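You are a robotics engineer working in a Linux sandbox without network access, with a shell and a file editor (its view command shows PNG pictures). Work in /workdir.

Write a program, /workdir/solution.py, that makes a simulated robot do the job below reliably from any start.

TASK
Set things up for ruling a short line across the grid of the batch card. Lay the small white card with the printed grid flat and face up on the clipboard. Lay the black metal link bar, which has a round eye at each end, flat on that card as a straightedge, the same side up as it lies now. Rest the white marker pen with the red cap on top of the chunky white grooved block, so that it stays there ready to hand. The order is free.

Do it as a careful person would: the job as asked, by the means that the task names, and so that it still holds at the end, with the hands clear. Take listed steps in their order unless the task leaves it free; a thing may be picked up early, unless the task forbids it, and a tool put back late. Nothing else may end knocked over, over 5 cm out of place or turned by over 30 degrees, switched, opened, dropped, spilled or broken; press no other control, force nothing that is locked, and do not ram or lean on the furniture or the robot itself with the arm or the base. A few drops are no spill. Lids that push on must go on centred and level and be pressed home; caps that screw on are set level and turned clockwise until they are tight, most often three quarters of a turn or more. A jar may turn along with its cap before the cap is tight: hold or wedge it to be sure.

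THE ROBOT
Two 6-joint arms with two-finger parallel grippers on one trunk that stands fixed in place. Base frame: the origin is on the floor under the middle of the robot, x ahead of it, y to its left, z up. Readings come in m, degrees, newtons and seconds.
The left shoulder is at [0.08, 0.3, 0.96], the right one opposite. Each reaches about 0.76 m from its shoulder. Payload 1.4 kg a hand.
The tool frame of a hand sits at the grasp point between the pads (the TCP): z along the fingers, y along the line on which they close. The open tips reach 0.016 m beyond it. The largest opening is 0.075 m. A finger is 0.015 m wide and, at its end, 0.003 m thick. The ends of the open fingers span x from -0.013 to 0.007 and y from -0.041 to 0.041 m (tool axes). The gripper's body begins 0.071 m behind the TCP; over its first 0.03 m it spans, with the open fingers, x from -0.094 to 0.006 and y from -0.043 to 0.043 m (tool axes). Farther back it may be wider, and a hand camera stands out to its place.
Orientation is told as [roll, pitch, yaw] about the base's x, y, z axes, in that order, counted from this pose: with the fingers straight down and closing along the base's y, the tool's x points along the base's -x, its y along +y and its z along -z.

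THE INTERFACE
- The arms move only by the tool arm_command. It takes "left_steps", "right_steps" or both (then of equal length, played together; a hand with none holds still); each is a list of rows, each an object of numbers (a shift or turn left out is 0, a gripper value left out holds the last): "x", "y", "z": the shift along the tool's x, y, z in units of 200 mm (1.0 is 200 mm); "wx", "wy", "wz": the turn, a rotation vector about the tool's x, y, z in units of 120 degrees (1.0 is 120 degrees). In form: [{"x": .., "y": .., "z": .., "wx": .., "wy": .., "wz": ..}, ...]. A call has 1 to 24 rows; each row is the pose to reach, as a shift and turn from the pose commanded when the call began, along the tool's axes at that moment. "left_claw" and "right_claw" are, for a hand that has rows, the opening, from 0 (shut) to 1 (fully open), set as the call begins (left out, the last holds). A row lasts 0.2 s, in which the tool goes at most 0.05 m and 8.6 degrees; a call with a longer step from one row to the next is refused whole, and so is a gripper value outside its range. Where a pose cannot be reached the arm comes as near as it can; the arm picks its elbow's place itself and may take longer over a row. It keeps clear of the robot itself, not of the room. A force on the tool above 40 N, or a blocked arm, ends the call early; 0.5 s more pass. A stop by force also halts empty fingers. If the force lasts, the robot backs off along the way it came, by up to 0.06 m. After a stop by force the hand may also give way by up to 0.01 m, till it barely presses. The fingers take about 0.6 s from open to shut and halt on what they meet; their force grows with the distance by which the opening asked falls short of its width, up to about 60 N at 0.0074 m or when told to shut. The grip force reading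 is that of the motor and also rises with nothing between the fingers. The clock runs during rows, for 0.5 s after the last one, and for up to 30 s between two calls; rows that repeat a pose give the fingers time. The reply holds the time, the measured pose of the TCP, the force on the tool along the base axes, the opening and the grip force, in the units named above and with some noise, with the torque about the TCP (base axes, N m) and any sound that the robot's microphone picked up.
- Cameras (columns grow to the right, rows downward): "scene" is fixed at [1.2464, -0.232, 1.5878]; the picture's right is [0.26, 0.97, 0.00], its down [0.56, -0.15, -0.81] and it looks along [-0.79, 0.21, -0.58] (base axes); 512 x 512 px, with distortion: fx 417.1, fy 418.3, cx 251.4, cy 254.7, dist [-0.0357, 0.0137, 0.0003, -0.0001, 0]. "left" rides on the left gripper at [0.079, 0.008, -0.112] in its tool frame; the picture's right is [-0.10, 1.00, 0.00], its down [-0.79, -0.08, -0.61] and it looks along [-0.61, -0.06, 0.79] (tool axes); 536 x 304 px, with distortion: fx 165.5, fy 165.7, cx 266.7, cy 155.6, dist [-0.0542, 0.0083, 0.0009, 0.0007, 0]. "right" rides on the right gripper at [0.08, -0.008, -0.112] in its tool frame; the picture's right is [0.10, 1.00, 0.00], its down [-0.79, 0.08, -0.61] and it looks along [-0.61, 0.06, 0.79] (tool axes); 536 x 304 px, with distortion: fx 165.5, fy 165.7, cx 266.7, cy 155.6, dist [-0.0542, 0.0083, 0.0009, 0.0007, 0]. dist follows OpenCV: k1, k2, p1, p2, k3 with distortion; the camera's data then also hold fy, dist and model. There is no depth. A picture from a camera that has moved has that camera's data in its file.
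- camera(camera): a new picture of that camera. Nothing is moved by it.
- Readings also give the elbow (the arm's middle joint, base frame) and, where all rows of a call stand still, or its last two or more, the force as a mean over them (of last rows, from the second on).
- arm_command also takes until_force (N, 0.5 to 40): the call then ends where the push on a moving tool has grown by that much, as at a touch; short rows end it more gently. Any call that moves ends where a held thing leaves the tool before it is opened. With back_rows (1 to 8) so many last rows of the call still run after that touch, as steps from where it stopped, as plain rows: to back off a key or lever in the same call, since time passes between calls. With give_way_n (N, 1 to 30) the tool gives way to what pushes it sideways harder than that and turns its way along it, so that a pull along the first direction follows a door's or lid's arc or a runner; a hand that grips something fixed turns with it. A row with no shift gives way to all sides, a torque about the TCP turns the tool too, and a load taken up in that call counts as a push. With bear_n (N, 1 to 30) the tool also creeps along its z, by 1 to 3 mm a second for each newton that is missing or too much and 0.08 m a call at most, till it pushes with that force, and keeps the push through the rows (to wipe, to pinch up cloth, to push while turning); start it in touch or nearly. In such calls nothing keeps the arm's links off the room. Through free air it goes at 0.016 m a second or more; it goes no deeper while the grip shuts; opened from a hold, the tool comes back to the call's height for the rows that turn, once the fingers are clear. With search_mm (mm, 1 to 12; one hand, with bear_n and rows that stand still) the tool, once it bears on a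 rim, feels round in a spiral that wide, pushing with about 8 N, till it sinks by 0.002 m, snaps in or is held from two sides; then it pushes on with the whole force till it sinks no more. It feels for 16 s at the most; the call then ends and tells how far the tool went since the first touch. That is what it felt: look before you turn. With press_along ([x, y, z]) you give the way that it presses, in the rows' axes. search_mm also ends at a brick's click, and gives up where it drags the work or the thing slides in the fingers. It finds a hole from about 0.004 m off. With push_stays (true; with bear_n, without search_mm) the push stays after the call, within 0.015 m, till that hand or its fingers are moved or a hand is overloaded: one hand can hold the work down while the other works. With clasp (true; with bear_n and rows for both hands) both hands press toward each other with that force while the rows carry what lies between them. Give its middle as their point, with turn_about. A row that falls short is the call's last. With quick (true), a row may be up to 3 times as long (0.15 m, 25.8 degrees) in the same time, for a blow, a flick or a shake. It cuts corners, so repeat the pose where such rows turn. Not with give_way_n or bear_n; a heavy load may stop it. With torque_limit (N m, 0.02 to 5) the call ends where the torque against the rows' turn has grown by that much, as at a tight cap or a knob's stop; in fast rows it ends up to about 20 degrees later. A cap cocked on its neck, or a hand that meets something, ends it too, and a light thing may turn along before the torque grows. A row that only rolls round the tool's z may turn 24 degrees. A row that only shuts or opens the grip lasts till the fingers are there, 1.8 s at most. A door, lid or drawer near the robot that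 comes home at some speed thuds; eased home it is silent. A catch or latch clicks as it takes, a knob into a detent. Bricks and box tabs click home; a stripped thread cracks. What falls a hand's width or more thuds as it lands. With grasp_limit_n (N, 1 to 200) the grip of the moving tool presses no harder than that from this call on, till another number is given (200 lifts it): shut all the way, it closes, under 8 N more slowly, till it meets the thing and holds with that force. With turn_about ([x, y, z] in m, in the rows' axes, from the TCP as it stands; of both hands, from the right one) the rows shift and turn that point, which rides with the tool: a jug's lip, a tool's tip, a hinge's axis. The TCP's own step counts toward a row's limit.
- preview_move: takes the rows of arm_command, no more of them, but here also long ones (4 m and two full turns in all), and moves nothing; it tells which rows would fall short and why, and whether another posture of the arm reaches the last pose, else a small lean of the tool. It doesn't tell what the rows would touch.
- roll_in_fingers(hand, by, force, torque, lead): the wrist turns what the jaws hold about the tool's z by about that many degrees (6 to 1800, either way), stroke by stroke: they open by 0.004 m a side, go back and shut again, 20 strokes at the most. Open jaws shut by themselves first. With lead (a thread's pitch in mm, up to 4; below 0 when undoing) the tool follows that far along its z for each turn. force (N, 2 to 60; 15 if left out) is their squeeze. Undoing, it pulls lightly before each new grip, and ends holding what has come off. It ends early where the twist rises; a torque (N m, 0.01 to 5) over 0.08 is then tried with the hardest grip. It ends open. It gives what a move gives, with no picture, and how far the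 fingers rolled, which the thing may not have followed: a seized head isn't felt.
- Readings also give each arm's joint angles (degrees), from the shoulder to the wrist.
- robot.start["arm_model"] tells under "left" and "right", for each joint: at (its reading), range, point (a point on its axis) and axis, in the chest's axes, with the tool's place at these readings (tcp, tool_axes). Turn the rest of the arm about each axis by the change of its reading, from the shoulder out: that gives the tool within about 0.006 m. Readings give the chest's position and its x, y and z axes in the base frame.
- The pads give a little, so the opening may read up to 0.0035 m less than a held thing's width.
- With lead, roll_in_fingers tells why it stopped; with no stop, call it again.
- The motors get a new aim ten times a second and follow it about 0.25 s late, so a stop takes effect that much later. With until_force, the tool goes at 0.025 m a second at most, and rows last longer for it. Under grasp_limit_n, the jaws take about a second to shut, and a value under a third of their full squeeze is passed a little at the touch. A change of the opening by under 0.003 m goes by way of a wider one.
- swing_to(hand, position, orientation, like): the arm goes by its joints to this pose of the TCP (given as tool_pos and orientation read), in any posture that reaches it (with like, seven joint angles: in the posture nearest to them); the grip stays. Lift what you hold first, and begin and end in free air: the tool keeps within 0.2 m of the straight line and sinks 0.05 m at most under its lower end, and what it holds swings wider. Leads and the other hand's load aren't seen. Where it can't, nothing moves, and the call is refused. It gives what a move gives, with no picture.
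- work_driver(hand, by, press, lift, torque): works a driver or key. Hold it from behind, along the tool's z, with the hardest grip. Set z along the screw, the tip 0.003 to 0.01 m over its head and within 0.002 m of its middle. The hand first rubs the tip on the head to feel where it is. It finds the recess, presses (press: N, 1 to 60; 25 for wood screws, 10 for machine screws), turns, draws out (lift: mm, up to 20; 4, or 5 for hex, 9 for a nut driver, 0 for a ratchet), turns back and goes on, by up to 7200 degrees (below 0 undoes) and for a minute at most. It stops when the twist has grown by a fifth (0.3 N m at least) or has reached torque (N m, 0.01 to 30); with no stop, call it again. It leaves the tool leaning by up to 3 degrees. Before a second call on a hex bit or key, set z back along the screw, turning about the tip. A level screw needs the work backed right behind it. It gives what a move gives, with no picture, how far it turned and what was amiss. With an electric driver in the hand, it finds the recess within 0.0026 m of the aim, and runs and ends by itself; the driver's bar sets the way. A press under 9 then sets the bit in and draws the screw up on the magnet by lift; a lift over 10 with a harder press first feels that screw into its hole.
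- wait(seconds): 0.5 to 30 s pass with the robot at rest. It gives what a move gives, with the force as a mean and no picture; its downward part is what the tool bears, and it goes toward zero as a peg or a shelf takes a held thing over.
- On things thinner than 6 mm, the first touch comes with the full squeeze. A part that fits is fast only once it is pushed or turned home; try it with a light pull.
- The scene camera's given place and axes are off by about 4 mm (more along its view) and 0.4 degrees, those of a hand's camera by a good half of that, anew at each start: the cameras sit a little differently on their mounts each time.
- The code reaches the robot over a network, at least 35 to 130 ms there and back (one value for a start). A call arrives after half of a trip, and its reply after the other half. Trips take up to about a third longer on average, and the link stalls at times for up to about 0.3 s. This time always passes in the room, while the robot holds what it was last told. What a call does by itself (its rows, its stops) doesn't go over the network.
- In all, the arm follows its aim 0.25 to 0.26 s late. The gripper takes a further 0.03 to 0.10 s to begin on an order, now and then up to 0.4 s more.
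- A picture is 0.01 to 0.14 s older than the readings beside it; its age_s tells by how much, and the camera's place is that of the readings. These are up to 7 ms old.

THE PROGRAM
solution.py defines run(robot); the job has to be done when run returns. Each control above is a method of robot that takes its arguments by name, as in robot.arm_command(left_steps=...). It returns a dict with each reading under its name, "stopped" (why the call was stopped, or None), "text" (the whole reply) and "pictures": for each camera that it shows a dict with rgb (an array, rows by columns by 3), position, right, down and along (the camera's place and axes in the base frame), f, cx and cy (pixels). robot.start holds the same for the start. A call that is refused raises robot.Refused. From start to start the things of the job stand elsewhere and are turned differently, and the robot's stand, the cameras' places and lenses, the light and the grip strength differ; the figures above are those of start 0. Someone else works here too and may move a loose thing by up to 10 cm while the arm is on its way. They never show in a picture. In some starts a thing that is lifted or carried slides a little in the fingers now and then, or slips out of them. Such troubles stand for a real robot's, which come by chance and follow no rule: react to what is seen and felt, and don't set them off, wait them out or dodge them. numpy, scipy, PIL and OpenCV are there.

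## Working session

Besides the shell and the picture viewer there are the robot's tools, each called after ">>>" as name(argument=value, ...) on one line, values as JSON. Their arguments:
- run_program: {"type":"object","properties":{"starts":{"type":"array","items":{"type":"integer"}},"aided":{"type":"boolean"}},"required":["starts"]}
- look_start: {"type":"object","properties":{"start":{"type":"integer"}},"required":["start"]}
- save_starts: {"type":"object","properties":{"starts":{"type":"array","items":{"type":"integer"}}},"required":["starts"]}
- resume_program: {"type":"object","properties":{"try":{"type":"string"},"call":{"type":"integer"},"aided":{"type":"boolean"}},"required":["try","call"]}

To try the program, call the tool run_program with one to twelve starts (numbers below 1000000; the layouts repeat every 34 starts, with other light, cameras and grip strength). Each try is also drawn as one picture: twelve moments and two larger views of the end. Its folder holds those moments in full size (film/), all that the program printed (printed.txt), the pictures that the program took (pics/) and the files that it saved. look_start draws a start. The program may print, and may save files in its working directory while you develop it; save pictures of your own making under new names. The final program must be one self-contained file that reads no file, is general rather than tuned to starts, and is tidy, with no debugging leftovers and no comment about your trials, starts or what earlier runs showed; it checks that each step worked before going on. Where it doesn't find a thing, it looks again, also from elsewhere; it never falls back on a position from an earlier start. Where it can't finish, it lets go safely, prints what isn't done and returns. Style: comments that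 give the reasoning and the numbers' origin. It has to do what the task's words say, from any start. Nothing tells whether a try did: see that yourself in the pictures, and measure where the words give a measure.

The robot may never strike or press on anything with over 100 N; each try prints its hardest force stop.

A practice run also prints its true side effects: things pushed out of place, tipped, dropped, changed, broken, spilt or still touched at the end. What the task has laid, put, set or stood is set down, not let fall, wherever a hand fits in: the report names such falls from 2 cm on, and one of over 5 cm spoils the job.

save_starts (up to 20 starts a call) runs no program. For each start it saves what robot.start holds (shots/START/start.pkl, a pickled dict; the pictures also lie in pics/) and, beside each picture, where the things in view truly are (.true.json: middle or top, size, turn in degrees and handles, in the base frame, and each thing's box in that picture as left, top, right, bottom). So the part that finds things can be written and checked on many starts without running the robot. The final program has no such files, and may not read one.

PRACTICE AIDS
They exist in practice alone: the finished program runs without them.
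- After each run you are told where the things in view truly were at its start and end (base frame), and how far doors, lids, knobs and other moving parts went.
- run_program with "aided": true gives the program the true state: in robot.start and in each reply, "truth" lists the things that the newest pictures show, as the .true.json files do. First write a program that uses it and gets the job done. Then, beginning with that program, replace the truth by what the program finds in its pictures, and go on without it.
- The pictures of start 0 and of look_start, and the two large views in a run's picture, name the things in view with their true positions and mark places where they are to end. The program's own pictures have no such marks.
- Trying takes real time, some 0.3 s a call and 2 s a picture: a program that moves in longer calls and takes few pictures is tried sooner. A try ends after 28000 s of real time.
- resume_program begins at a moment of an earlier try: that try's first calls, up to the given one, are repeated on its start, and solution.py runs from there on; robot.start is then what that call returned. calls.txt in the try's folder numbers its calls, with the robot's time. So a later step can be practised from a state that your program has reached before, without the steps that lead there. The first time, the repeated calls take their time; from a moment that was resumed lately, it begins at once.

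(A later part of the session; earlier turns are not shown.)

```bash
cd /workdir && cat src/c_view.py src/d_world.py
```

```text
# ------------------------------------------------------------------------------------------
# Pictures
# ------------------------------------------------------------------------------------------


class View:
    """One picture. Poses given to its methods are in the camera's frame (right, down, along)."""

    def __init__(self, picture):
        self.lens = [float(picture[key]) for key in ("f", "fy", "cx", "cy")]
        self.distortion = [float(value) for value in picture["dist"][:4]]
        self.told = np.eye(4)                    # the camera's pose as the robot reports it
        self.told[:3] = np.transpose([picture[key] for key in ("right", "down", "along", "position")])
        self.pose = self.told                    # and as World has corrected it
        rgb = cv2.GaussianBlur(np.float32(picture["rgb"]), (0, 0), 0.6)
        red, green, blue = cv2.split(rgb)
        # Ratios make all three layers the same in sun and shade. Blue is left out of the
        # lightness, so that the bench's blue rim is dark against its top.
        light = np.log((red + green) / 2 + 15)
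        redness = np.clip((red - np.maximum(green, blue)) / (red + 25), 0, 1)
        ink = np.minimum(cv2.morphologyEx(light, cv2.MORPH_BLACKHAT, np.ones((11, 11))), 0.7)
        self.layers = [light, redness, ink]
        self.soft_layers = [cv2.GaussianBlur(layer, (0, 0), 1.2) for layer in self.layers]
        self.slopes = cv2.merge([cv2.Sobel(layer, -1, *order) / 8
                                 for layer in (light, redness) for order in ((1, 0), (0, 1))])
        self.soft_slopes = 2 * cv2.GaussianBlur(self.slopes, (0, 0), 2.5)
        self.clear = np.zeros(light.shape, np.float32)       # 1 where nothing known is in the way
        self.clear[3:-3, 3:-3] = 1

    def pixels(self, points):
        (fx, fy, cx, cy), (k1, k2, p1, p2) = self.lens, self.distortion
        depth = np.maximum(points[..., 2], 1e-3)
        x, y = points[..., 0] / depth, points[..., 1] / depth
        r2 = np.minimum(x * x + y * y, 5)        # beyond the picture's corners the model fails
        gain = 1 + r2 * (k1 + k2 * r2) + 2 * (p1 * y + p2 * x)
        return np.stack([fx * (x * gain + p2 * r2) + cx, fy * (y * gain + p1 * r2) + cy], -1).clip(-3e3, 3e3)

    @staticmethod
    def sample(image, pixels):
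        spots = np.float32(pixels).reshape(-1, pixels.shape[-2], 2)
        return cv2.remap(image, spots, None, cv2.INTER_LINEAR).reshape(pixels.shape[:-1] + image.shape[2:])

    def without(self, points, clear):
        """A mask, less what a convex body covers."""
        points = points[points[:, 2] > 0.4 * norm(points[:, :2], axis=1)]
        if not len(points):
            return clear
        hull = cv2.convexHull(np.int32(self.pixels(points)))
        return cv2.polylines(cv2.fillConvexPoly(clear.copy(), hull, 0), [hull], True, 0, 4)

    def outline(self, edges, poses):
        """Where the edge points are seen, and their outward normals in the picture."""
        poses = np.float32(poses)
        points, up = apply(poses, edges[:, :3]), poses[..., None, :3, 2]
        normals = np.cross(points, edges[:, 3:6] @ np.swapaxes(poses[..., :3, :3], -1, -2))
        normals /= norm(normals, axis=-1, keepdims=True) + 1e-9
        points += normals * edges[:, 6:7] + up * edges[:, 7:8] * np.sign((normals * up).sum(-1, keepdims=True))
        return self.pixels(points), normals[..., :2] / (norm(normals[..., :2], axis=-1, keepdims=True) + 1e-9)

    def inward_slope(self, edges, pixels, normals, soft=False):
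        """The rise of each edge's layer per pixel toward the inside, and the square of its whole slope."""
        slopes = self.sample(self.soft_slopes if soft else self.slopes, pixels)
        across, down = (np.where(edges[:, 9] == RED, slopes[..., 2 + i], slopes[..., i]) for i in (0, 1))
        return -across * normals[..., 0] - down * normals[..., 1], across * across + down * down + 1e-9

    def edge_strength(self, edges, pixels, normals, soft=False):
        """0 to 1 for each point: is there an edge of the right kind and direction?"""
        inward, whole = self.inward_slope(edges, pixels, normals, soft)
        inward = np.where(edges[:, 8] == 0, abs(inward), np.maximum(inward * edges[:, 8], 0))
        # 3 % a pixel is about twice the grain; the power halves the score at 24 degrees off.
        return inward / (inward + 0.03) * np.square(np.square(inward * inward / whole))

    def score(self, shape, poses, clear, stage):
        """How well a shape fits at each pose, up to 1. Stage 0 tests only the broad contrasts,
        stage 1 everything in the softened picture, stage 2 everything in the sharp one.
        What is hidden counts as a poor fit, but not as evidence against."""
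        hidden, poses, terms = 0.25, np.float32(poses), []
        for layer, high, low, full, ratio, broad in shape.contrasts:
            if broad or stage:
                means, scatter, shown = [], 0, 1
                for points in (high, low):
                    pixels = self.pixels(apply(poses, points))
                    seen = self.sample(clear, pixels)
                    values = self.sample((self.layers if stage == 2 else self.soft_layers)[layer], pixels)
                    shares = seen / (seen.sum(-1, keepdims=True) + 1e-6)
                    means.append((values * shares).sum(-1))
                    scatter += np.sqrt((np.square(values - means[-1][:, None]) * shares).sum(-1))
                    shown = np.minimum(shown, 2 * seen.mean(-1))
                # In clutter the points of one set differ as much as the two sets do.
                term = np.tanh(1.5 * (means[0] - ratio * means[1]) / np.hypot(full, (0.6, 1, 1.3)[stage] * scatter))
                terms.append(shown * term + (1 - shown) * hidden)
        # A geometric mean, so that one failed test outweighs several passed by chance.
        contrast = np.exp(np.log(np.maximum(terms, 0) + 0.1 + 0.07 * np.minimum(terms, 0)).mean(0)) - 0.1
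        if not stage:
            return contrast
        pixels, normals = self.outline(shape.edges, poses)
        seen = self.sample(clear, pixels)
        edges = self.edge_strength(shape.edges, pixels, normals, stage == 1) * seen + (1 - seen) * hidden
        return shape.edge_share * edges.mean(-1) + (1 - shape.edge_share) * contrast

    def search(self, shape, area, height, clear, yaws=None):
        """The best (score, pose in the base frame) of a shape lying in area = (x0, x1, y0, y1)
        on a surface height(x, y). The peaks of a 6 mm grid are climbed in ever finer steps."""
        to_camera = inverse(self.pose)
        degrees_per_m = np.degrees(1 / shape.radius)

        def rate(spots, stage):
            flat = spots.reshape(-1, 4)
            parts = [self.score(shape, to_camera @ lying(*flat[i:i + 4000].T), clear, stage)
                     for i in range(0, len(flat), 4000)]
            return np.concatenate(parts).reshape(spots.shape[:-1])

        xs, ys = np.arange(area[0], area[1], 0.006), np.arange(area[2], area[3], 0.006)
        yaws = np.arange(0, 360, 0.008 * degrees_per_m) if yaws is None else yaws
        spots = grid(xs, ys, 0, yaws).reshape(len(xs), len(ys), len(yaws), 4)
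        spots[..., 2] = height(spots[:, :, :1, 0], spots[:, :, :1, 1])
        scores = rate(spots, 0)
        peaks = scores == maximum_filter(scores, 3, mode="nearest")
        spots, scores = spots[peaks], scores[peaks]
        steps = grid([0, -1, 1], [0, -1, 1], 0, [0, -degrees_per_m, degrees_per_m])
        for keep, step, stage in ((300, 3, 0), (60, 3, 1), (30, 3, 1), (15, 2, 1), (15, 1.5, 2),
                                  (10, 1.5, 2), (6, 1, 2), (4, 1, 2), (2, 0.5, 2)):
            spots = spots[np.argsort(-scores)[:keep]]
            if keep == 15:                       # most shapes fit nearly as well end for end
                spots = np.vstack([spots, spots[:3] + (0, 0, 0, 180)])
            trials = spots[:, None] + steps * step / 1000
            rated = rate(trials, stage)
            spots, scores = trials[np.arange(len(trials)), rated.argmax(1)], rated.max(1)
        return scores.max(), lying(*spots[scores.argmax()])


# ------------------------------------------------------------------------------------------
# Where everything is
# ------------------------------------------------------------------------------------------

BENCH_TOP = 0.9
PAPER_TOP, CARD_TOP, BLOCK_TOP = 0.904, 0.9055, 0.958
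HALF_SIZE = {"clipboard": (0.114, 0.16), "block": (0.109, 0.04), "card": (0.0635, 0.038),
             "link": (0.0595, 0.016), "marker": (0.0675, 0.01)}
GOOD_FIT = {"bench": 0.45, "clipboard": 0.6, "block": 0.68, "card": 0.58, "link": 0.7, "marker": 0.66}
# Parts that hide a thing or look like it, as boxes in their landmark's frame.
PARTS = {"block": ("block", (-0.107, -0.038, 0.012), (0.107, 0.038, 0.058)),
         "clip": ("clipboard", (-0.048, 0.122, 0.006), (0.048, 0.152, 0.018)),
         "sensor": ("bench", (0.169, -0.765, 0.005), (0.209, -0.725, 0.02)),
         "tag": ("bench", (-0.045, -0.585, -0.01), (0.012, -0.426, 0)),
         "rim": ("bench", (0, -0.3, -0.039), (0, 0, -0.008))}
IGNORED = {"block": [], "clipboard": ["block"], "card": ["block", "clip", "tag"],
           "link": ["block", "clip", "sensor", "rim"], "marker": ["block", "tag"]}
# What belongs to the bench, as boxes measured from its front left corner.
FURNITURE = [((0, -1.6, -0.04), (0.8, 0, 0)),                    # the top
             ((0.06, 0.084, -0.04), (0.8, 0.8, 0)),              # the next bench
             ((-0.02, 0.088, -0.9), (0.11, 0.16, 1.0)),          # the post with its pipe and hook
             ((-0.05, -0.585, -0.045), (0.018, -0.426, 0)),      # the red tag
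             ((0.045, -1.2, 0), (0.4, -0.84, 0.2)),              # the clamping fixture
             ((0.16, -0.85, 0.1), (0.24, -0.81, 0.17)),          # its swing stop
             ((0.167, -0.767, 0), (0.211, -0.723, 0.022)),       # the sensor box
             ((0.28, -0.7, 0), (0.8, -0.2, 0.04))]               # the coil of cable


def finger_corners(width):
    """The two fingers, in tool axes: pyramids with flat inner faces, as the hand cameras show."""
    finger = np.array([(0.007, 0, 0.016), (0.007, 0.003, 0.016), (-0.01, 0, 0.01), (-0.07, 0, -0.06),
                       (0.009, 0, -0.062), (0.009, 0.022, -0.062), (-0.02, 0.022, -0.08)])
    return [(finger + (0, width / 2, 0)) * (1, side, 1) for side in (-1, 1)]


class World:
    """A Kalman filter over the three large things and the errors of cameras and arms.

    The hands are several degrees from where they are read, which would be centimetres on the
    bench. So each picture is first fitted to the edges of bench, clipboard and block. An arm's
    error is modelled as six joint offsets, a shift of the camera on its mount, and a remainder
    (play, sag) that holds only near the posture in which it was seen."""

    SLOTS = {"bench": slice(0, 3), "clipboard": slice(3, 6), "block": slice(6, 9),
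             "scene": slice(9, 15), "left": slice(15, 30), "right": slice(30, 45)}
    REMAINDER = np.array([0.003] * 3 + [0.4] * 3)
    FIRST_SIGHT = np.array([0.008, 0.008, 1.0])

    def __init__(self, robot):
        self.robot = robot
        self.state = np.zeros(45)
        arm = [3.0] * 6 + [0.0025] * 3 + list(self.REMAINDER)        # the robot's stated errors
        self.spread = np.diag(np.square([0.0] * 9 + [0.005] * 3 + [0.4] * 3 + arm * 2))
        self.mounts = {hand: inverse(read_pose(robot.start, hand)) @ View(robot.start["pictures"][hand]).told
                       for hand in ARM_FOOT}
        self.reply = robot.start                 # the newest readings
        self.last_look = {}                      # hand: its read pose at its last picture
        self.things = {}                         # name: pose, as last seen
        self.random = np.random.default_rng(0)

    def nearness(self, hand, reading):
        """How much of the remainder still holds: it fades over 15 cm or 50 degrees."""
        change = difference(reading, self.last_look.get(hand, reading))
        return np.exp(-norm(change[..., :3], axis=-1) / 0.15 - norm(change[..., 3:], axis=-1) / 50)[..., None]

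    def error(self, hand, reading, state):
        """What has to be added to a read pose to get the true one."""
        own, angles = state[..., self.SLOTS[hand]], joints(hand, reading)[0]
        return (difference(tool_pose(hand, angles + own[..., :6]), tool_pose(hand, angles))
                + own[..., 9:] * self.nearness(hand, reading))

    def true_pose(self, hand, reading):
        return moved(reading, self.error(hand, reading, self.state))

    def reading_for(self, hand, pose):
        return moved(pose, self.error(hand, pose, -self.state))

    def landmark_pose(self, name, state):
        x, y, yaw = np.moveaxis(state[..., self.SLOTS[name]], -1, 0)
        return lying(x, y, BENCH_TOP, yaw)

    def note(self, name, pose):
        """Record a thing; a landmark starts afresh in the filter."""
        self.things[name] = pose
        if name in self.SLOTS:
            slot = self.SLOTS[name]
            self.state[slot] = *place(pose)[:2], yaw_of(pose)
            self.spread[slot, :] = self.spread[:, slot] = 0
            self.spread[slot, slot] = np.diag(self.FIRST_SIGHT**2)

    def look(self, camera):
        """A new picture with its corrected pose."""
        view, slot = View(self.robot.camera(camera=camera)["pictures"][camera]), self.SLOTS[camera]
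        if camera == "scene":
            def camera_pose(state):
                return moved(view.told, state[..., slot])
        else:
            mount = self.mounts[camera]
            reading = view.told @ inverse(mount)
            body = [(x, side * y, z) for side in (-1, 1)
                    for x, y, z in ((0.008, 0.046, -0.058), (-0.02, 0.06, -0.085), (-0.05, 0.06, -0.12))]
            for part in finger_corners(self.reply[camera + "_width"]) + [body]:
                view.clear = view.without(apply(inverse(mount), part), view.clear)
            keep, noise = np.ones(45), np.zeros(45)
            keep[slot][9:] = 0.9 * self.nearness(camera, reading)
            noise[slot] = [0.1] * 6 + [0.0001] * 3 + list(self.REMAINDER * np.sqrt(1 - keep[slot][9:]**2))
            noise[3:9] = [0.0004, 0.0004, 0.1] * 2                   # loose things may creep
            self.state *= keep
            self.spread = self.spread * np.outer(keep, keep) + np.diag(noise**2)
            self.last_look[camera] = reading

            def camera_pose(state):
                tool = moved(reading, self.error(camera, reading, state))
                return tool @ shift(*np.moveaxis(state[..., slot][..., 6:9], -1, 0)) @ mount
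        view.fit = self.register(view, camera_pose) if "bench" in self.things else 0.0
        view.pose = camera_pose(self.state)
        return view

    def unhidden(self, view, camera_pose, parts=("block",)):
        """The clear part of a picture, less where these parts of the landmarks are."""
        clear = view.clear
        for name, low, high in (PARTS[part] for part in parts):
            if name in self.things:
                clear = view.without(apply(inverse(camera_pose) @ self.things[name], grid(*np.linspace(low, high, 5).T)), clear)
        return clear

    def register(self, view, camera_pose):
        """Update the filter from the landmarks' edges. Returns the share of them that fit."""
        names = [name for name in self.SLOTS if name in self.things]
        edges = np.vstack([SHAPES[name].edges for name in names])
        on_block = np.concatenate([[name == "block"] * len(SHAPES[name].edges) for name in names])

        def outline(state):
            to_camera = inverse(camera_pose(state))
            parts = [view.outline(SHAPES[name].edges, to_camera @ self.landmark_pose(name, state)) for name in names]
            return [np.concatenate(part, -2) for part in zip(*parts)]

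        def slopes(state, normals):
            nudges = np.diag(np.sqrt(np.diag(self.spread)) * 0.1 + 1e-9)
            pixels = outline(np.vstack([state, state + nudges]))[0]
            return ((pixels[1:] - pixels[0]) * normals).sum(-1).T / np.diag(nudges)

        def settle(state):
            """Pull the outline onto the nearest fitting edges, with a shrinking catch range."""
            for step, catch in enumerate((8, 5, 4, 3, 2.5, 2)):
                pixels, normals = outline(state)
                if step % 3 == 0:
                    slope, past_block = slopes(state, normals), self.unhidden(view, camera_pose(state))
                offsets = np.arange(-catch - 0.5, catch + 0.6, 0.5)
                probes = pixels + offsets[:, None, None] * normals
                seen = worth * np.where(on_block, view.sample(view.clear, pixels), view.sample(past_block, pixels))
                strength = view.edge_strength(edges, probes, normals) * view.sample(view.clear, probes)
                steepness = abs(view.inward_slope(edges, probes, normals)[0])
                strength *= steepness == maximum_filter(steepness, (3, 1))
                strength = strength[1:-1] * np.exp(-(offsets[1:-1, None] / catch)**2)
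                gaps, found = offsets[1 + strength.argmax(0)], strength.max(0) * seen
                wanted = gaps + slope @ (state - self.state)
                for _ in range(2):
                    # Neighbouring points share their errors, so each counts as 1.4 pixels of noise.
                    weights = 0.5 * found / (1 + (gaps / (0.4 * catch))**2)**2
                    spread = np.linalg.solve(np.eye(45) + self.spread @ (slope.T * weights) @ slope, self.spread)
                    change = spread @ (slope.T * weights) @ wanted
                    gaps = wanted - slope @ change
                state = self.state + change
            surprise = change @ (slope.T * weights) @ gaps           # squared, in standard deviations
            return found.sum() - 0.2 * seen.sum() - surprise / 4, found.sum() / (seen.sum() + 5), state, spread

        # Distant points crowd into few pixels and tell less.
        gaps = norm(np.diff(outline(self.state)[0], axis=0), axis=1)
        worth = np.minimum(np.minimum(np.r_[gaps, 6], np.r_[6, gaps]) / 6, 1)
        guesses = self.random.multivariate_normal(self.state, self.spread, 2500, check_valid="ignore")
        pixels, normals = outline(guesses)
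        merit = ((view.edge_strength(edges, pixels, normals, True) - 0.2) * view.sample(view.clear, pixels)) @ worth
        starts = [self.state, *guesses[np.argsort(-merit)[:9]]]
        _, fit, state, spread = max(map(settle, starts), key=lambda result: result[0])
        if fit > 0.35:                           # chance matches reach about 0.25
            self.state, self.spread = state, (spread + spread.T) / 2
            self.things.update({name: self.landmark_pose(name, state) for name in names})
        return fit

    def obstacles(self, but=()):
        """Boxes (pose, low corner, high corner) that the hands keep clear of, the bench's top first."""
        bench = self.things["bench"]
        boxes = [(bench, low, high) for low, high in FURNITURE]
        for name, top in (("link", 0.026), ("marker", 0.018)):
            if name in self.things and name not in but:
                x, y = HALF_SIZE[name]
                boxes.append((self.things[name], (-x, -y, 0), (x, y, top)))
        if "block" in self.things and "block" not in but:
            boxes += [(self.things["block"], (-0.109, -0.04, 0), (0.109, 0.04, 0.058)),
                      (self.things["block"], (-0.041, 0, 0), (0.041, 0.04, 0.071))]
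        if "clipboard" in self.things:
            boxes.append((self.things["clipboard"], (-0.052, 0.115, 0), (0.052, 0.16, 0.019)))      # its clip
        return boxes

    def local(self, name, points):
        """Points of the base frame in a thing's own."""
        return apply(inverse(self.things[name]), points)

    def surface(self, x, y):
        """The height of the bench, or of the clipboard where that lies."""
        points = self.local("clipboard", np.stack([x, y, 0 * x], -1))
        return np.where((abs(points[..., :2]) < HALF_SIZE["clipboard"]).all(-1), PAPER_TOP, BENCH_TOP)

    def spot(self, view, name, within=0.13):
        """Seek a thing in a picture, up to so far from where it is believed to be (None: all over
        the bench), and record it. False if it isn't seen."""
        shape, (front, left, _) = SHAPES[name], place(self.things["bench"])
        low, high = np.array([front, left - 0.9]), np.array([front + 0.33, left + 0.006])
        clear = self.unhidden(view, view.pose, IGNORED[name])
        surface = self.surface if name not in self.SLOTS else lambda x, y: BENCH_TOP

        def search(middle, half, height, clear):
            (x0, y0), (x1, y1) = np.clip(middle - half, low, high - 0.01), np.clip(middle + half, low + 0.01, high)
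            return view.search(shape, (x0, x1, y0, y1), height, clear)

        score, pose = 0.0, self.things.get(name)
        if pose is not None:
            x, y, z = place(pose)
            score, pose = search(np.array([x, y]), 0.025, lambda x, y: z, view.clear if z > 0.93 else clear)
            score += 0.08                        # where it is expected, part of it will do
        if score < GOOD_FIT[name] + 0.12:
            anywhere = pose is None or within is None
            found = [(score, pose), search(low if anywhere else place(pose)[:2], 1 if anywhere else within, surface, clear)]
            if anywhere and name in ("link", "marker"):
                found.append(search(place(self.things["block"])[:2], np.array([0.1, 0.03]), lambda x, y: BLOCK_TOP, view.clear))
            score, pose = max(found, key=lambda option: option[0])
        self.last_score = score, pose
        if score > GOOD_FIT[name]:
            self.note(name, pose)
        return score > GOOD_FIT[name]
```

```bash
cd /workdir && cat src/e_arm.py src/f_job.py
```

```text
# ------------------------------------------------------------------------------------------
# Moving an arm
# ------------------------------------------------------------------------------------------

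FULL_OPENING = 0.075


def finger_points(width):
    """Points along the fingers' outer edges, in tool axes."""
    return np.vstack([np.linspace(finger[1], finger[base], 6)
                      for finger in finger_corners(width) for base in (3, 5)])


# The rest of the hand as balls (x, y, z, radius) in tool axes: body, camera, wrist.
HAND_BALLS = np.vstack([grid([-0.004, -0.044, -0.084], [-0.038, 0, 0.038], [-0.08, -0.1], 0.01),
                        grid(0.079, [-0.016, 0.016], -0.112, 0.02),
                        grid(-0.044, 0, [-0.13, -0.17, -0.21], 0.042)])


def clearance(poses, points, boxes, radii=0.0):
    """For each pose, the least distance from the points that ride with it to the boxes."""
    least = np.full(poses.shape[:-2], np.inf)
    for pose, low, high in boxes:
        local = apply(np.float32(inverse(pose) @ poses), np.float32(points))
        outside = np.maximum(np.float32(low) - local, local - np.float32(high))
        distance = norm(np.maximum(outside, 0), axis=-1) + np.minimum(outside.max(-1), 0)
        least = np.minimum(least, (distance - radii).min(-1))
    return least


def straight(start, end, step):
    """Poses from start to end, in steps that one row of a command may take."""
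    change = difference(end, start)
    count = int(max(norm(change[:3]) / step, norm(change[3:]) / min(8.0, 500 * step))) + 1
    return list(moved(start, change * np.arange(1, count + 1)[:, None] / count))


class Arm:
    """Takes true poses, and turns them into commands for the soft, slightly miscalibrated arm."""

    def __init__(self, world, hand):
        self.world, self.hand = world, hand
        self.command = self.reading              # rows count from the last commanded pose
        self.stopped = None

    @property
    def reading(self):
        return read_pose(self.world.reply, self.hand)

    @property
    def pose(self):
        return self.world.true_pose(self.hand, self.reading)

    @property
    def width(self):
        return self.world.reply[self.hand + "_width"]

    def reach(self, poses):
        """Reach to spare at these poses in m, below 0 if they cannot be reached.
        A degree from a joint's limit counts as a millimetre."""
        angles, spare = joints(self.hand, poses)
        angles -= self.world.state[World.SLOTS[self.hand]][:6]
        return np.minimum(spare, (JOINT_LIMITS - abs(angles[..., 2:])).min(-1) / 1000)

    def raised(self, pose, by):
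        """The pose lifted, and drawn toward the shoulder as far as the reach up there demands."""
        inward = np.subtract(ARM_FOOT[self.hand], place(pose))[:2]
        poses = shift(*np.outer(inward / norm(inward), np.arange(0, 0.2, 0.002)), by) @ pose
        return poses[np.argmax(np.minimum(self.reach(poses), 0.006))]

    def play(self, commands, opening=None, **options):
        """Send commanded poses as rows, 24 to a call. False if a call was cut short."""
        if opening is not None:
            options[self.hand + "_claw"] = float(np.clip(opening / FULL_OPENING, 0, 1))
        for first in range(0, len(commands), 24):
            part = np.array(commands[first:first + 24])
            rows = difference(inverse(self.command) @ part, np.eye(4)) / np.repeat([0.2, 120], 3)
            options[self.hand + "_steps"] = [dict(zip(("x", "y", "z", "wx", "wy", "wz"), row)) for row in rows.tolist()]
            self.world.reply = self.world.robot.arm_command(**options)
            self.stopped = self.world.reply["stopped"]
            if self.stopped:                     # the command then stays as far along as the tool got
                way = np.array([pose for a, b in zip([self.command, *part], part) for pose in straight(a, b, 0.002)])
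                self.command = way[norm(difference(way, self.reading) * np.repeat([1, 0.002], 3), axis=1).argmin()]
                return False
            self.command = part[-1]
        return True

    def follow(self, commands, step, **options):
        way = [pose for a, b in zip([self.command, *commands], commands) for pose in straight(a, b, step)]
        return self.play(way, **options)

    def move(self, *poses, step=0.03, **options):
        """Through these poses on straight lines; friction leaves the hand up to a centimetre off."""
        return self.follow(self.world.reading_for(self.hand, np.array(poses)), step, **options)

    def nudge(self, *poses, step=0.01, **options):
        """Like move, but keeps the lead that the command has over the hand, so it ends closer."""
        lead = np.clip(difference(self.command, self.reading), *np.outer([-1, 1], np.repeat([0.025, 7], 3)))
        return self.follow(moved(self.world.reading_for(self.hand, np.array(poses)), lead), step, **options)

    def settle(self, pose, height_within=0.008):
        """Close in on a pose. Friction leaves a dead band of 8 mm in height but of only 2 mm
        across, so the height is left alone unless it matters."""
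        for _ in range(4):
            miss = difference(pose, self.pose)
            miss[2] *= abs(miss[2]) > height_within
            miss[3:] *= norm(miss[3:]) > 1.5
            if norm(miss) < 0.002:
                break
            self.nudge(moved(self.pose, miss))

    def grip(self, opening, **options):
        self.play([self.command] * 4, opening, **options)

    def travel(self, goal, load=np.zeros((0, 3)), but=(), **options):
        """Up, across and down, as low as leaves 2 cm of room: a load that slips then falls least.
        The way across is straight in the joints, so all of it can be reached."""
        boxes, ways = self.world.obstacles(but), []
        points = np.vstack([finger_points(self.width), load])
        for height in BENCH_TOP + np.arange(0.04, 0.18, 0.015):
            ends = np.array([self.raised(pose, max(0, height - place(pose)[2])) for pose in (self.pose, goal)])
            angles = joints(self.hand, self.world.reading_for(self.hand, ends))[0]
            count = 2 + int(abs(angles[1] - angles[0]).max() / 5 + norm(place(ends[1]) - place(ends[0])) / 0.06)
            way = self.world.true_pose(self.hand, tool_pose(self.hand, np.linspace(*angles, count)))
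            room = min(clearance(way, points, boxes).min(),
                       clearance(way, HAND_BALLS[:, :3], boxes, HAND_BALLS[:, 3]).min())
            ways.append((min(room, 0.02) - height / 100, way))
        return self.move(*max(ways, key=lambda option: option[0])[1], goal, step=0.04, **options)

    def touch_down(self, pose):
        """Lower the hand to this pose and on, till the command is past the dead band and the hand
        sinks no more. At 0.5 N a mm that presses with about 3 N, less than the force readings
        could show. Returns how far above the pose the hand came to rest."""
        lead = difference(self.command, self.reading) * (1, 1, 0, 0, 0, 0)
        self.follow([moved(self.world.reading_for(self.hand, pose), lead)], 0.008)
        for _ in range(9):
            before = self.pose
            miss = np.clip(difference(pose, before), -0.003, 0.003)
            self.follow([shift(miss[0] / 2, miss[1] / 2, -0.005) @ self.command], 0.01)
            if difference(before, self.pose)[2] < 0.0015 and difference(self.reading, self.command)[2] > 0.012:
                break
        return difference(self.pose, pose)[2]

    def ease_off(self):
        """Take the push off whatever the hand rests on, without moving it."""
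        self.follow([self.reading], 0.01)


# ------------------------------------------------------------------------------------------
# Looking round
# ------------------------------------------------------------------------------------------


class NotDone(Exception):
    """A part of the job cannot be finished."""


def corners(name, inset=0.0):
    x, y = np.subtract(HALF_SIZE[name], inset)
    return grid([-x, x], [-y, y], 0)


def heading_to(hand, point):
    return np.degrees(np.arctan2(point[1] - ARM_FOOT[hand][1], point[0] - ARM_FOOT[hand][0]))


def hand_room(world, poses, width, but=()):
    """How clear the hand is of everything; the fingertips may touch the bench's top."""
    boxes = world.obstacles(but)
    return np.minimum(clearance(poses, finger_points(width), boxes[1:]),
                      clearance(poses, HAND_BALLS[:, :3], boxes, HAND_BALLS[:, 3]))


def look_at(arm, point, roll=0.0):
    """Take a picture from the pose that shows the surroundings of a point largest."""
    x, y, z, tilt = grid(np.arange(-0.24, 0.09, 0.02), np.arange(-0.16, 0.17, 0.02),
                         [1.0, 1.03, 1.06, 1.09], np.arange(5, 51, 5)).T
    poses = shift(point[0] + x, point[1] + y, z) @ pointing(heading_to(arm.hand, point), tilt, roll)
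    poses = poses[arm.reach(poses) > 0.008]
    poses = poses[hand_room(arm.world, poses, FULL_OPENING) > 0.025]
    if len(poses):
        cameras = poses @ arm.world.mounts[arm.hand]
        seen = apply(inverse(cameras), point + np.array(arc(0, 0.075, 0)))
        across, down = (np.degrees(np.arctan2(seen[..., i], seen[..., 2])) for i in (0, 1))
        # The picture begins 42 degrees above its middle, and the fingers at the middle.
        outside = np.maximum(np.maximum(abs(across) - 48, abs(down + 19) - 20), 0).max(-1)
        rays = place(cameras) - point
        arm.travel(poses[np.argmax(np.log(rays[:, 2] / norm(rays, axis=1)**2) - outside / 10)], opening=FULL_OPENING)
    return arm.world.look(arm.hand)


def find(arm, name):
    """A thing's pose from a fresh picture: where it was last, else from several other places."""
    world = arm.world
    if name in world.things:
        for roll in (0, 90, -90):
            if world.spot(look_at(arm, place(world.things[name]), roll), name):
                return world.things[name]
    if world.spot(world.look("scene"), name, None):
        world.spot(look_at(arm, place(world.things[name])), name)
        return world.things[name]
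    for x, y in grid([0.08, 0.2], {"left": [-0.07, -0.22, -0.4], "right": [-0.73, -0.55, -0.4]}[arm.hand]):
        if world.spot(look_at(arm, place(world.things["bench"] @ shift(x, y))), name, None):
            return world.things[name]
    raise NotDone(f"the {name} cannot be found")


def survey(world, arms):
    """Find the things with the scene camera, and calibrate both arms on them."""
    for arm in arms.values():                    # the hands begin below the bench's top
        arm.move(shift(z=0.1) @ arm.pose, parked(arm))
    view = world.look("scene")
    # The robot stands square to the bench, with the corner somewhere ahead of its left arm.
    score, bench = view.search(SHAPES["bench"], (0.35, 0.7, 0.2, 0.62), lambda x, y: BENCH_TOP, view.clear, [0])
    if score < GOOD_FIT["bench"]:
        raise NotDone("the bench cannot be found")
    world.note("bench", bench)
    for name in ("block", "clipboard"):
        world.spot(view, name)
    view = world.look("scene")
    for name in ("clipboard", "block"):
        if name not in world.things:
            find(arms["left"], name)
    for name in ("card", "link", "marker"):
        world.spot(view, name)


def calibrate(arm):
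    """Pictures with the wrist rolled both ways tell the joints' offsets apart."""
    point = place(arm.world.things["bench"] @ shift(0.07, {"left": -0.2, "right": -0.62}[arm.hand]))
    for roll in (0, 80, -80):
        look_at(arm, point, roll)


def parked(arm):
    """In front of its shoulder, short of the bench, where the other arm never comes."""
    return shift(0.3, ARM_FOOT[arm.hand][1] * 1.1, 1.01) @ pointing(0, 15)


# ------------------------------------------------------------------------------------------
# The card. It is wider than the fingers open and too thin to pinch off the bench, so it is
# slid out over the front edge with a fingertip and taken by the part that overhangs.
# ------------------------------------------------------------------------------------------

TIP = (0.003, 0.0, 0.016)            # the middle of the shut fingertips, in tool axes


def with_tip_at(point, orientation):
    return shift(*np.moveaxis(point, -1, 0)) @ orientation @ shift(*np.negative(TIP))


def slide_card(arm, way_to_go, support_edge):
    """Press on the card and draw it along, watching it. way_to_go() gives the shift still needed.
    The finger stays 2 cm behind x = support_edge, or the card would tip over that edge."""
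    world = arm.world
    card, way = world.things["card"], way_to_go()
    spots = apply(card, grid(np.linspace(-0.05, 0.05, 11), np.linspace(-0.025, 0.025, 7), 0.0015))
    spots, tilts = np.repeat(spots, 8, 0), np.tile(np.arange(15, 51, 5), len(spots))
    poses = with_tip_at(spots, pointing(heading_to(arm.hand, place(card)), tilts))
    ends = shift(*way, 0) @ poses
    # The finger creeps ahead on the card by about a third of the way, so it starts at the back.
    crept = abs(world.local("card", spots + (*way / 2, 0))[:, :2])
    merit = (np.minimum(np.minimum(spots[:, 0], spots[:, 0] + 1.4 * way[0]) - support_edge, 0.045)
             + np.minimum((HALF_SIZE["card"] - np.maximum(crept, abs(world.local("card", spots)[:, :2]))).min(1), 0.025) / 2
             + 5 * np.minimum(np.minimum(arm.reach(poses), arm.reach(ends)), 0.02)
             + 3 * np.minimum(np.minimum(hand_room(world, poses, 0), hand_room(world, ends, 0)), 0.012) - tilts / 1e4)
    press = poses[merit.argmax()]
    arm.travel(arm.raised(press, 0.03), opening=0.002)
    seen = world.spot(world.look(arm.hand), "card")
    drift = difference(world.things["card"], card)
    if not seen or norm(drift[:2]) > 0.015:
        return
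    arm.touch_down(shift(*drift[:2]) @ press)
    for _ in range(7):
        way, tip = way_to_go(), apply(arm.pose, [TIP])
        way *= min(1, 0.045 / (norm(way) + 1e-9))
        if (norm(way) < 0.003 or tip[0, 0] + way[0] < support_edge + 0.02
                or (HALF_SIZE["card"] - abs(world.local("card", tip)[0, :2])).min() < 0.005):
            break
        arm.follow([shift(*way) @ arm.command], 0.008)
        if not world.spot(world.look(arm.hand), "card", 0.06):
            break
    arm.ease_off()
    arm.move(arm.raised(arm.pose, 0.04), step=0.015)


def way_to_overhang(world):
    """The shift that leaves the card sticking out between the red tag and the fixture: by 22 mm
    when it lies along the edge, which keeps its middle 16 mm inside, and by up to 28 mm otherwise."""
    card = inverse(world.things["bench"]) @ world.things["card"]
    x, y, _ = place(card)
    extent = x - apply(card, corners("card"))[:, 0].min()
    return np.array([max(extent - 0.028, 0.016) - x, np.clip(y, -0.76, -0.7) - y])


def card_goal(world, yaw):
    """Where the card should lie when turned so: on the clipboard's near side, for a lead crosses
    its far side, and as far left as the clip allows, for the left arm has to reach it."""
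    board = world.things["clipboard"]
    board = lying(*place(board)[:2], PAPER_TOP, wrap(yaw_of(board), 180))
    extent = apply(turn("z", yaw - yaw_of(board)), corners("card")).max(-2)
    x = np.maximum(extent[..., 0] - 0.106, -0.055)
    return board @ lying(x, 0.095 - extent[..., 1], 0, yaw - yaw_of(board))


def plan_pinch(arm):
    """The pinch and the turn in the air that best line the card up with the left arm, which can
    lay the link only roughly pointing away from its shoulder."""
    world = arm.world
    card, front = world.things["card"], place(world.things["bench"])[0]
    face = apply(card, grid(np.linspace(-0.0635, 0.0635, 64), np.linspace(-0.038, 0.038, 39), 0))
    beyond = world.local("bench", face)[:, 0]
    middle = np.average(face, 0, np.maximum(-beyond, 0))
    front = middle[0] - world.local("bench", [middle])[0, 0]
    rim = face[abs(face[:, 1] - middle[1]) < 0.002, 0].min()
    spot = np.array([min(front - 0.004, rim + 0.022), middle[1], BENCH_TOP])
    ideal = heading_to("left", place(card_goal(world, -30.0)))
    heading, tilt, roll, turned = grid(np.arange(-35, 36, 5), np.arange(62, 83, 4), [-90, 90], np.arange(-60, 141, 5)).T
    pinches = with_tip_at(spot + (0, 0, 0.005), pointing(heading, tilt, roll))
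    approaches = shift(-0.035) @ pinches
    goals = card_goal(world, yaw_of(card) + turned)
    tips = place(goals @ inverse(card) @ shift(*spot))
    cost = (wrap(yaw_of(goals) - ideal, 180) / 12)**2 + (heading / 18)**2 + ((82 - tilt) / 15)**2
    for poses, width in ((pinches, 0.055), (approaches, 0.055),
                         (with_tip_at(tips + (0, 0, 0.04), pointing(heading + turned, 64, roll)), 0),
                         (with_tip_at(tips + (0, 0, 0.02), pointing(heading + turned, 42, roll)), 0)):
        cost += (np.maximum(0.008 - arm.reach(poses), 0) / 0.002)**2
        cost += (np.maximum(0.015 - hand_room(world, poses, width), 0) / 0.004)**2
    best = cost.argmin()
    print("pinch", heading[best], tilt[best], roll[best], turned[best], round(cost[best], 1), "goal", place(goals[best]) * 1000, yaw_of(goals[best]).round())  #DBG
    return pinches[best], spot, heading[best] + turned[best], roll[best], goals[best]


def carry_card(arm):
    """Pinch the overhang, one finger above and one below, and lay the card on the clipboard."""
    world = arm.world
    card = world.things["card"]
    pinch, spot, heading, roll, goal = plan_pinch(arm)
    arm.travel(shift(-0.035, 0, 0.06) @ pinch, opening=0.055)
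    world.look(arm.hand)
    arm.move(shift(-0.035) @ pinch)
    world.look(arm.hand)
    arm.settle(shift(-0.035) @ pinch, 0.004)
    arm.nudge(pinch)
    arm.settle(pinch, 0.004)
    world.look(arm.hand)  #DBG
    arm.grip(0, grasp_limit_n=200)
    held = with_tip_at(np.append(apply(arm.pose, [TIP])[0, :2], BENCH_TOP), pointing(heading - yaw_of(goal) + yaw_of(card), 90, roll))
    load = apply(inverse(held) @ card, corners("card"))
    tip = apply(goal @ inverse(card) @ held, [TIP])[0]
    length, ahead = load[:, 2].max() - TIP[2], turn("z", heading)[:3, 0]
    # In over the bench at once, so that the card cannot fall to the floor.
    arm.move(shift(0.01, 0, 0.04) @ pinch, shift(0.05, 0, 0.065) @ pinch, step=0.015)
    world.look(arm.hand)  #DBG
    # The far edge lands first, with the card as flat as the hand's body allows.
    slopes = np.arange(18.0, 36, 2)
    leaning = with_tip_at(tip + length * (np.outer(1 - np.cos(np.radians(slopes)), ahead)
                                          + np.outer(np.sin(np.radians(slopes)), (0, 0, 1))), pointing(heading, 90 - slopes, roll))
    leaning = leaning[np.argmax(np.minimum(hand_room(world, leaning, 0), 0.018) + np.minimum(arm.reach(leaning), 0.005))]
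    arm.travel(shift(z=0.025) @ leaning, load)
    arm.settle(shift(z=0.025) @ leaning)
    world.look(arm.hand)
    arm.nudge(leaning)
    arm.settle(leaning, 0.003)
    world.look(arm.hand)  #DBG
    # The near edge rides down on the lower finger, which is then stood up steeply and drawn
    # away: on a shallow slope the pad's friction would take the card along.
    lower_tip = np.add(TIP, (0, -0.015 * np.sign(leaning[2, 1]), 0))
    steep = shift(*tip + (0, 0, 0.004)) @ pointing(heading, 42, roll) @ shift(*-lower_tip)
    arm.grip(0.012)
    world.look(arm.hand)  #DBG
    arm.nudge(steep, step=0.006, opening=0.03)
    world.look(arm.hand)  #DBG
    arm.nudge(shift(*-0.04 * ahead) @ steep, step=0.01)
    world.look(arm.hand)  #DBG
    arm.move(arm.raised(arm.pose, 0.05))
    world.things["card"] = goal


def lay_card(arm):
    """Each round looks where the card is and does the next thing, which also mends any mishap."""
    world = arm.world

    def way_to_goal():
        return place(card_goal(world, yaw_of(world.things["card"])) - world.things["card"])[:2]

    for _ in range(14):
        card = find(arm, "card")
        past_rim = (abs(world.local("clipboard", apply(card, corners("card")))[:, :2]) - HALF_SIZE["clipboard"]).max(1)
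        if past_rim.min() < -0.015:
            if past_rim.max() < 0 and (abs(way_to_goal()) < (0.012, 0.018)).all():
                return
            slide_card(arm, way_to_goal, place(world.things["clipboard"])[0] - HALF_SIZE["clipboard"][0])
        elif way_to_overhang(world)[0] < -0.005 or abs(way_to_overhang(world)[1]) > 0.02:
            slide_card(arm, lambda: way_to_overhang(world), place(world.things["bench"])[0])
        else:
            carry_card(arm)
    raise NotDone("the card does not lie flat on the clipboard")
```

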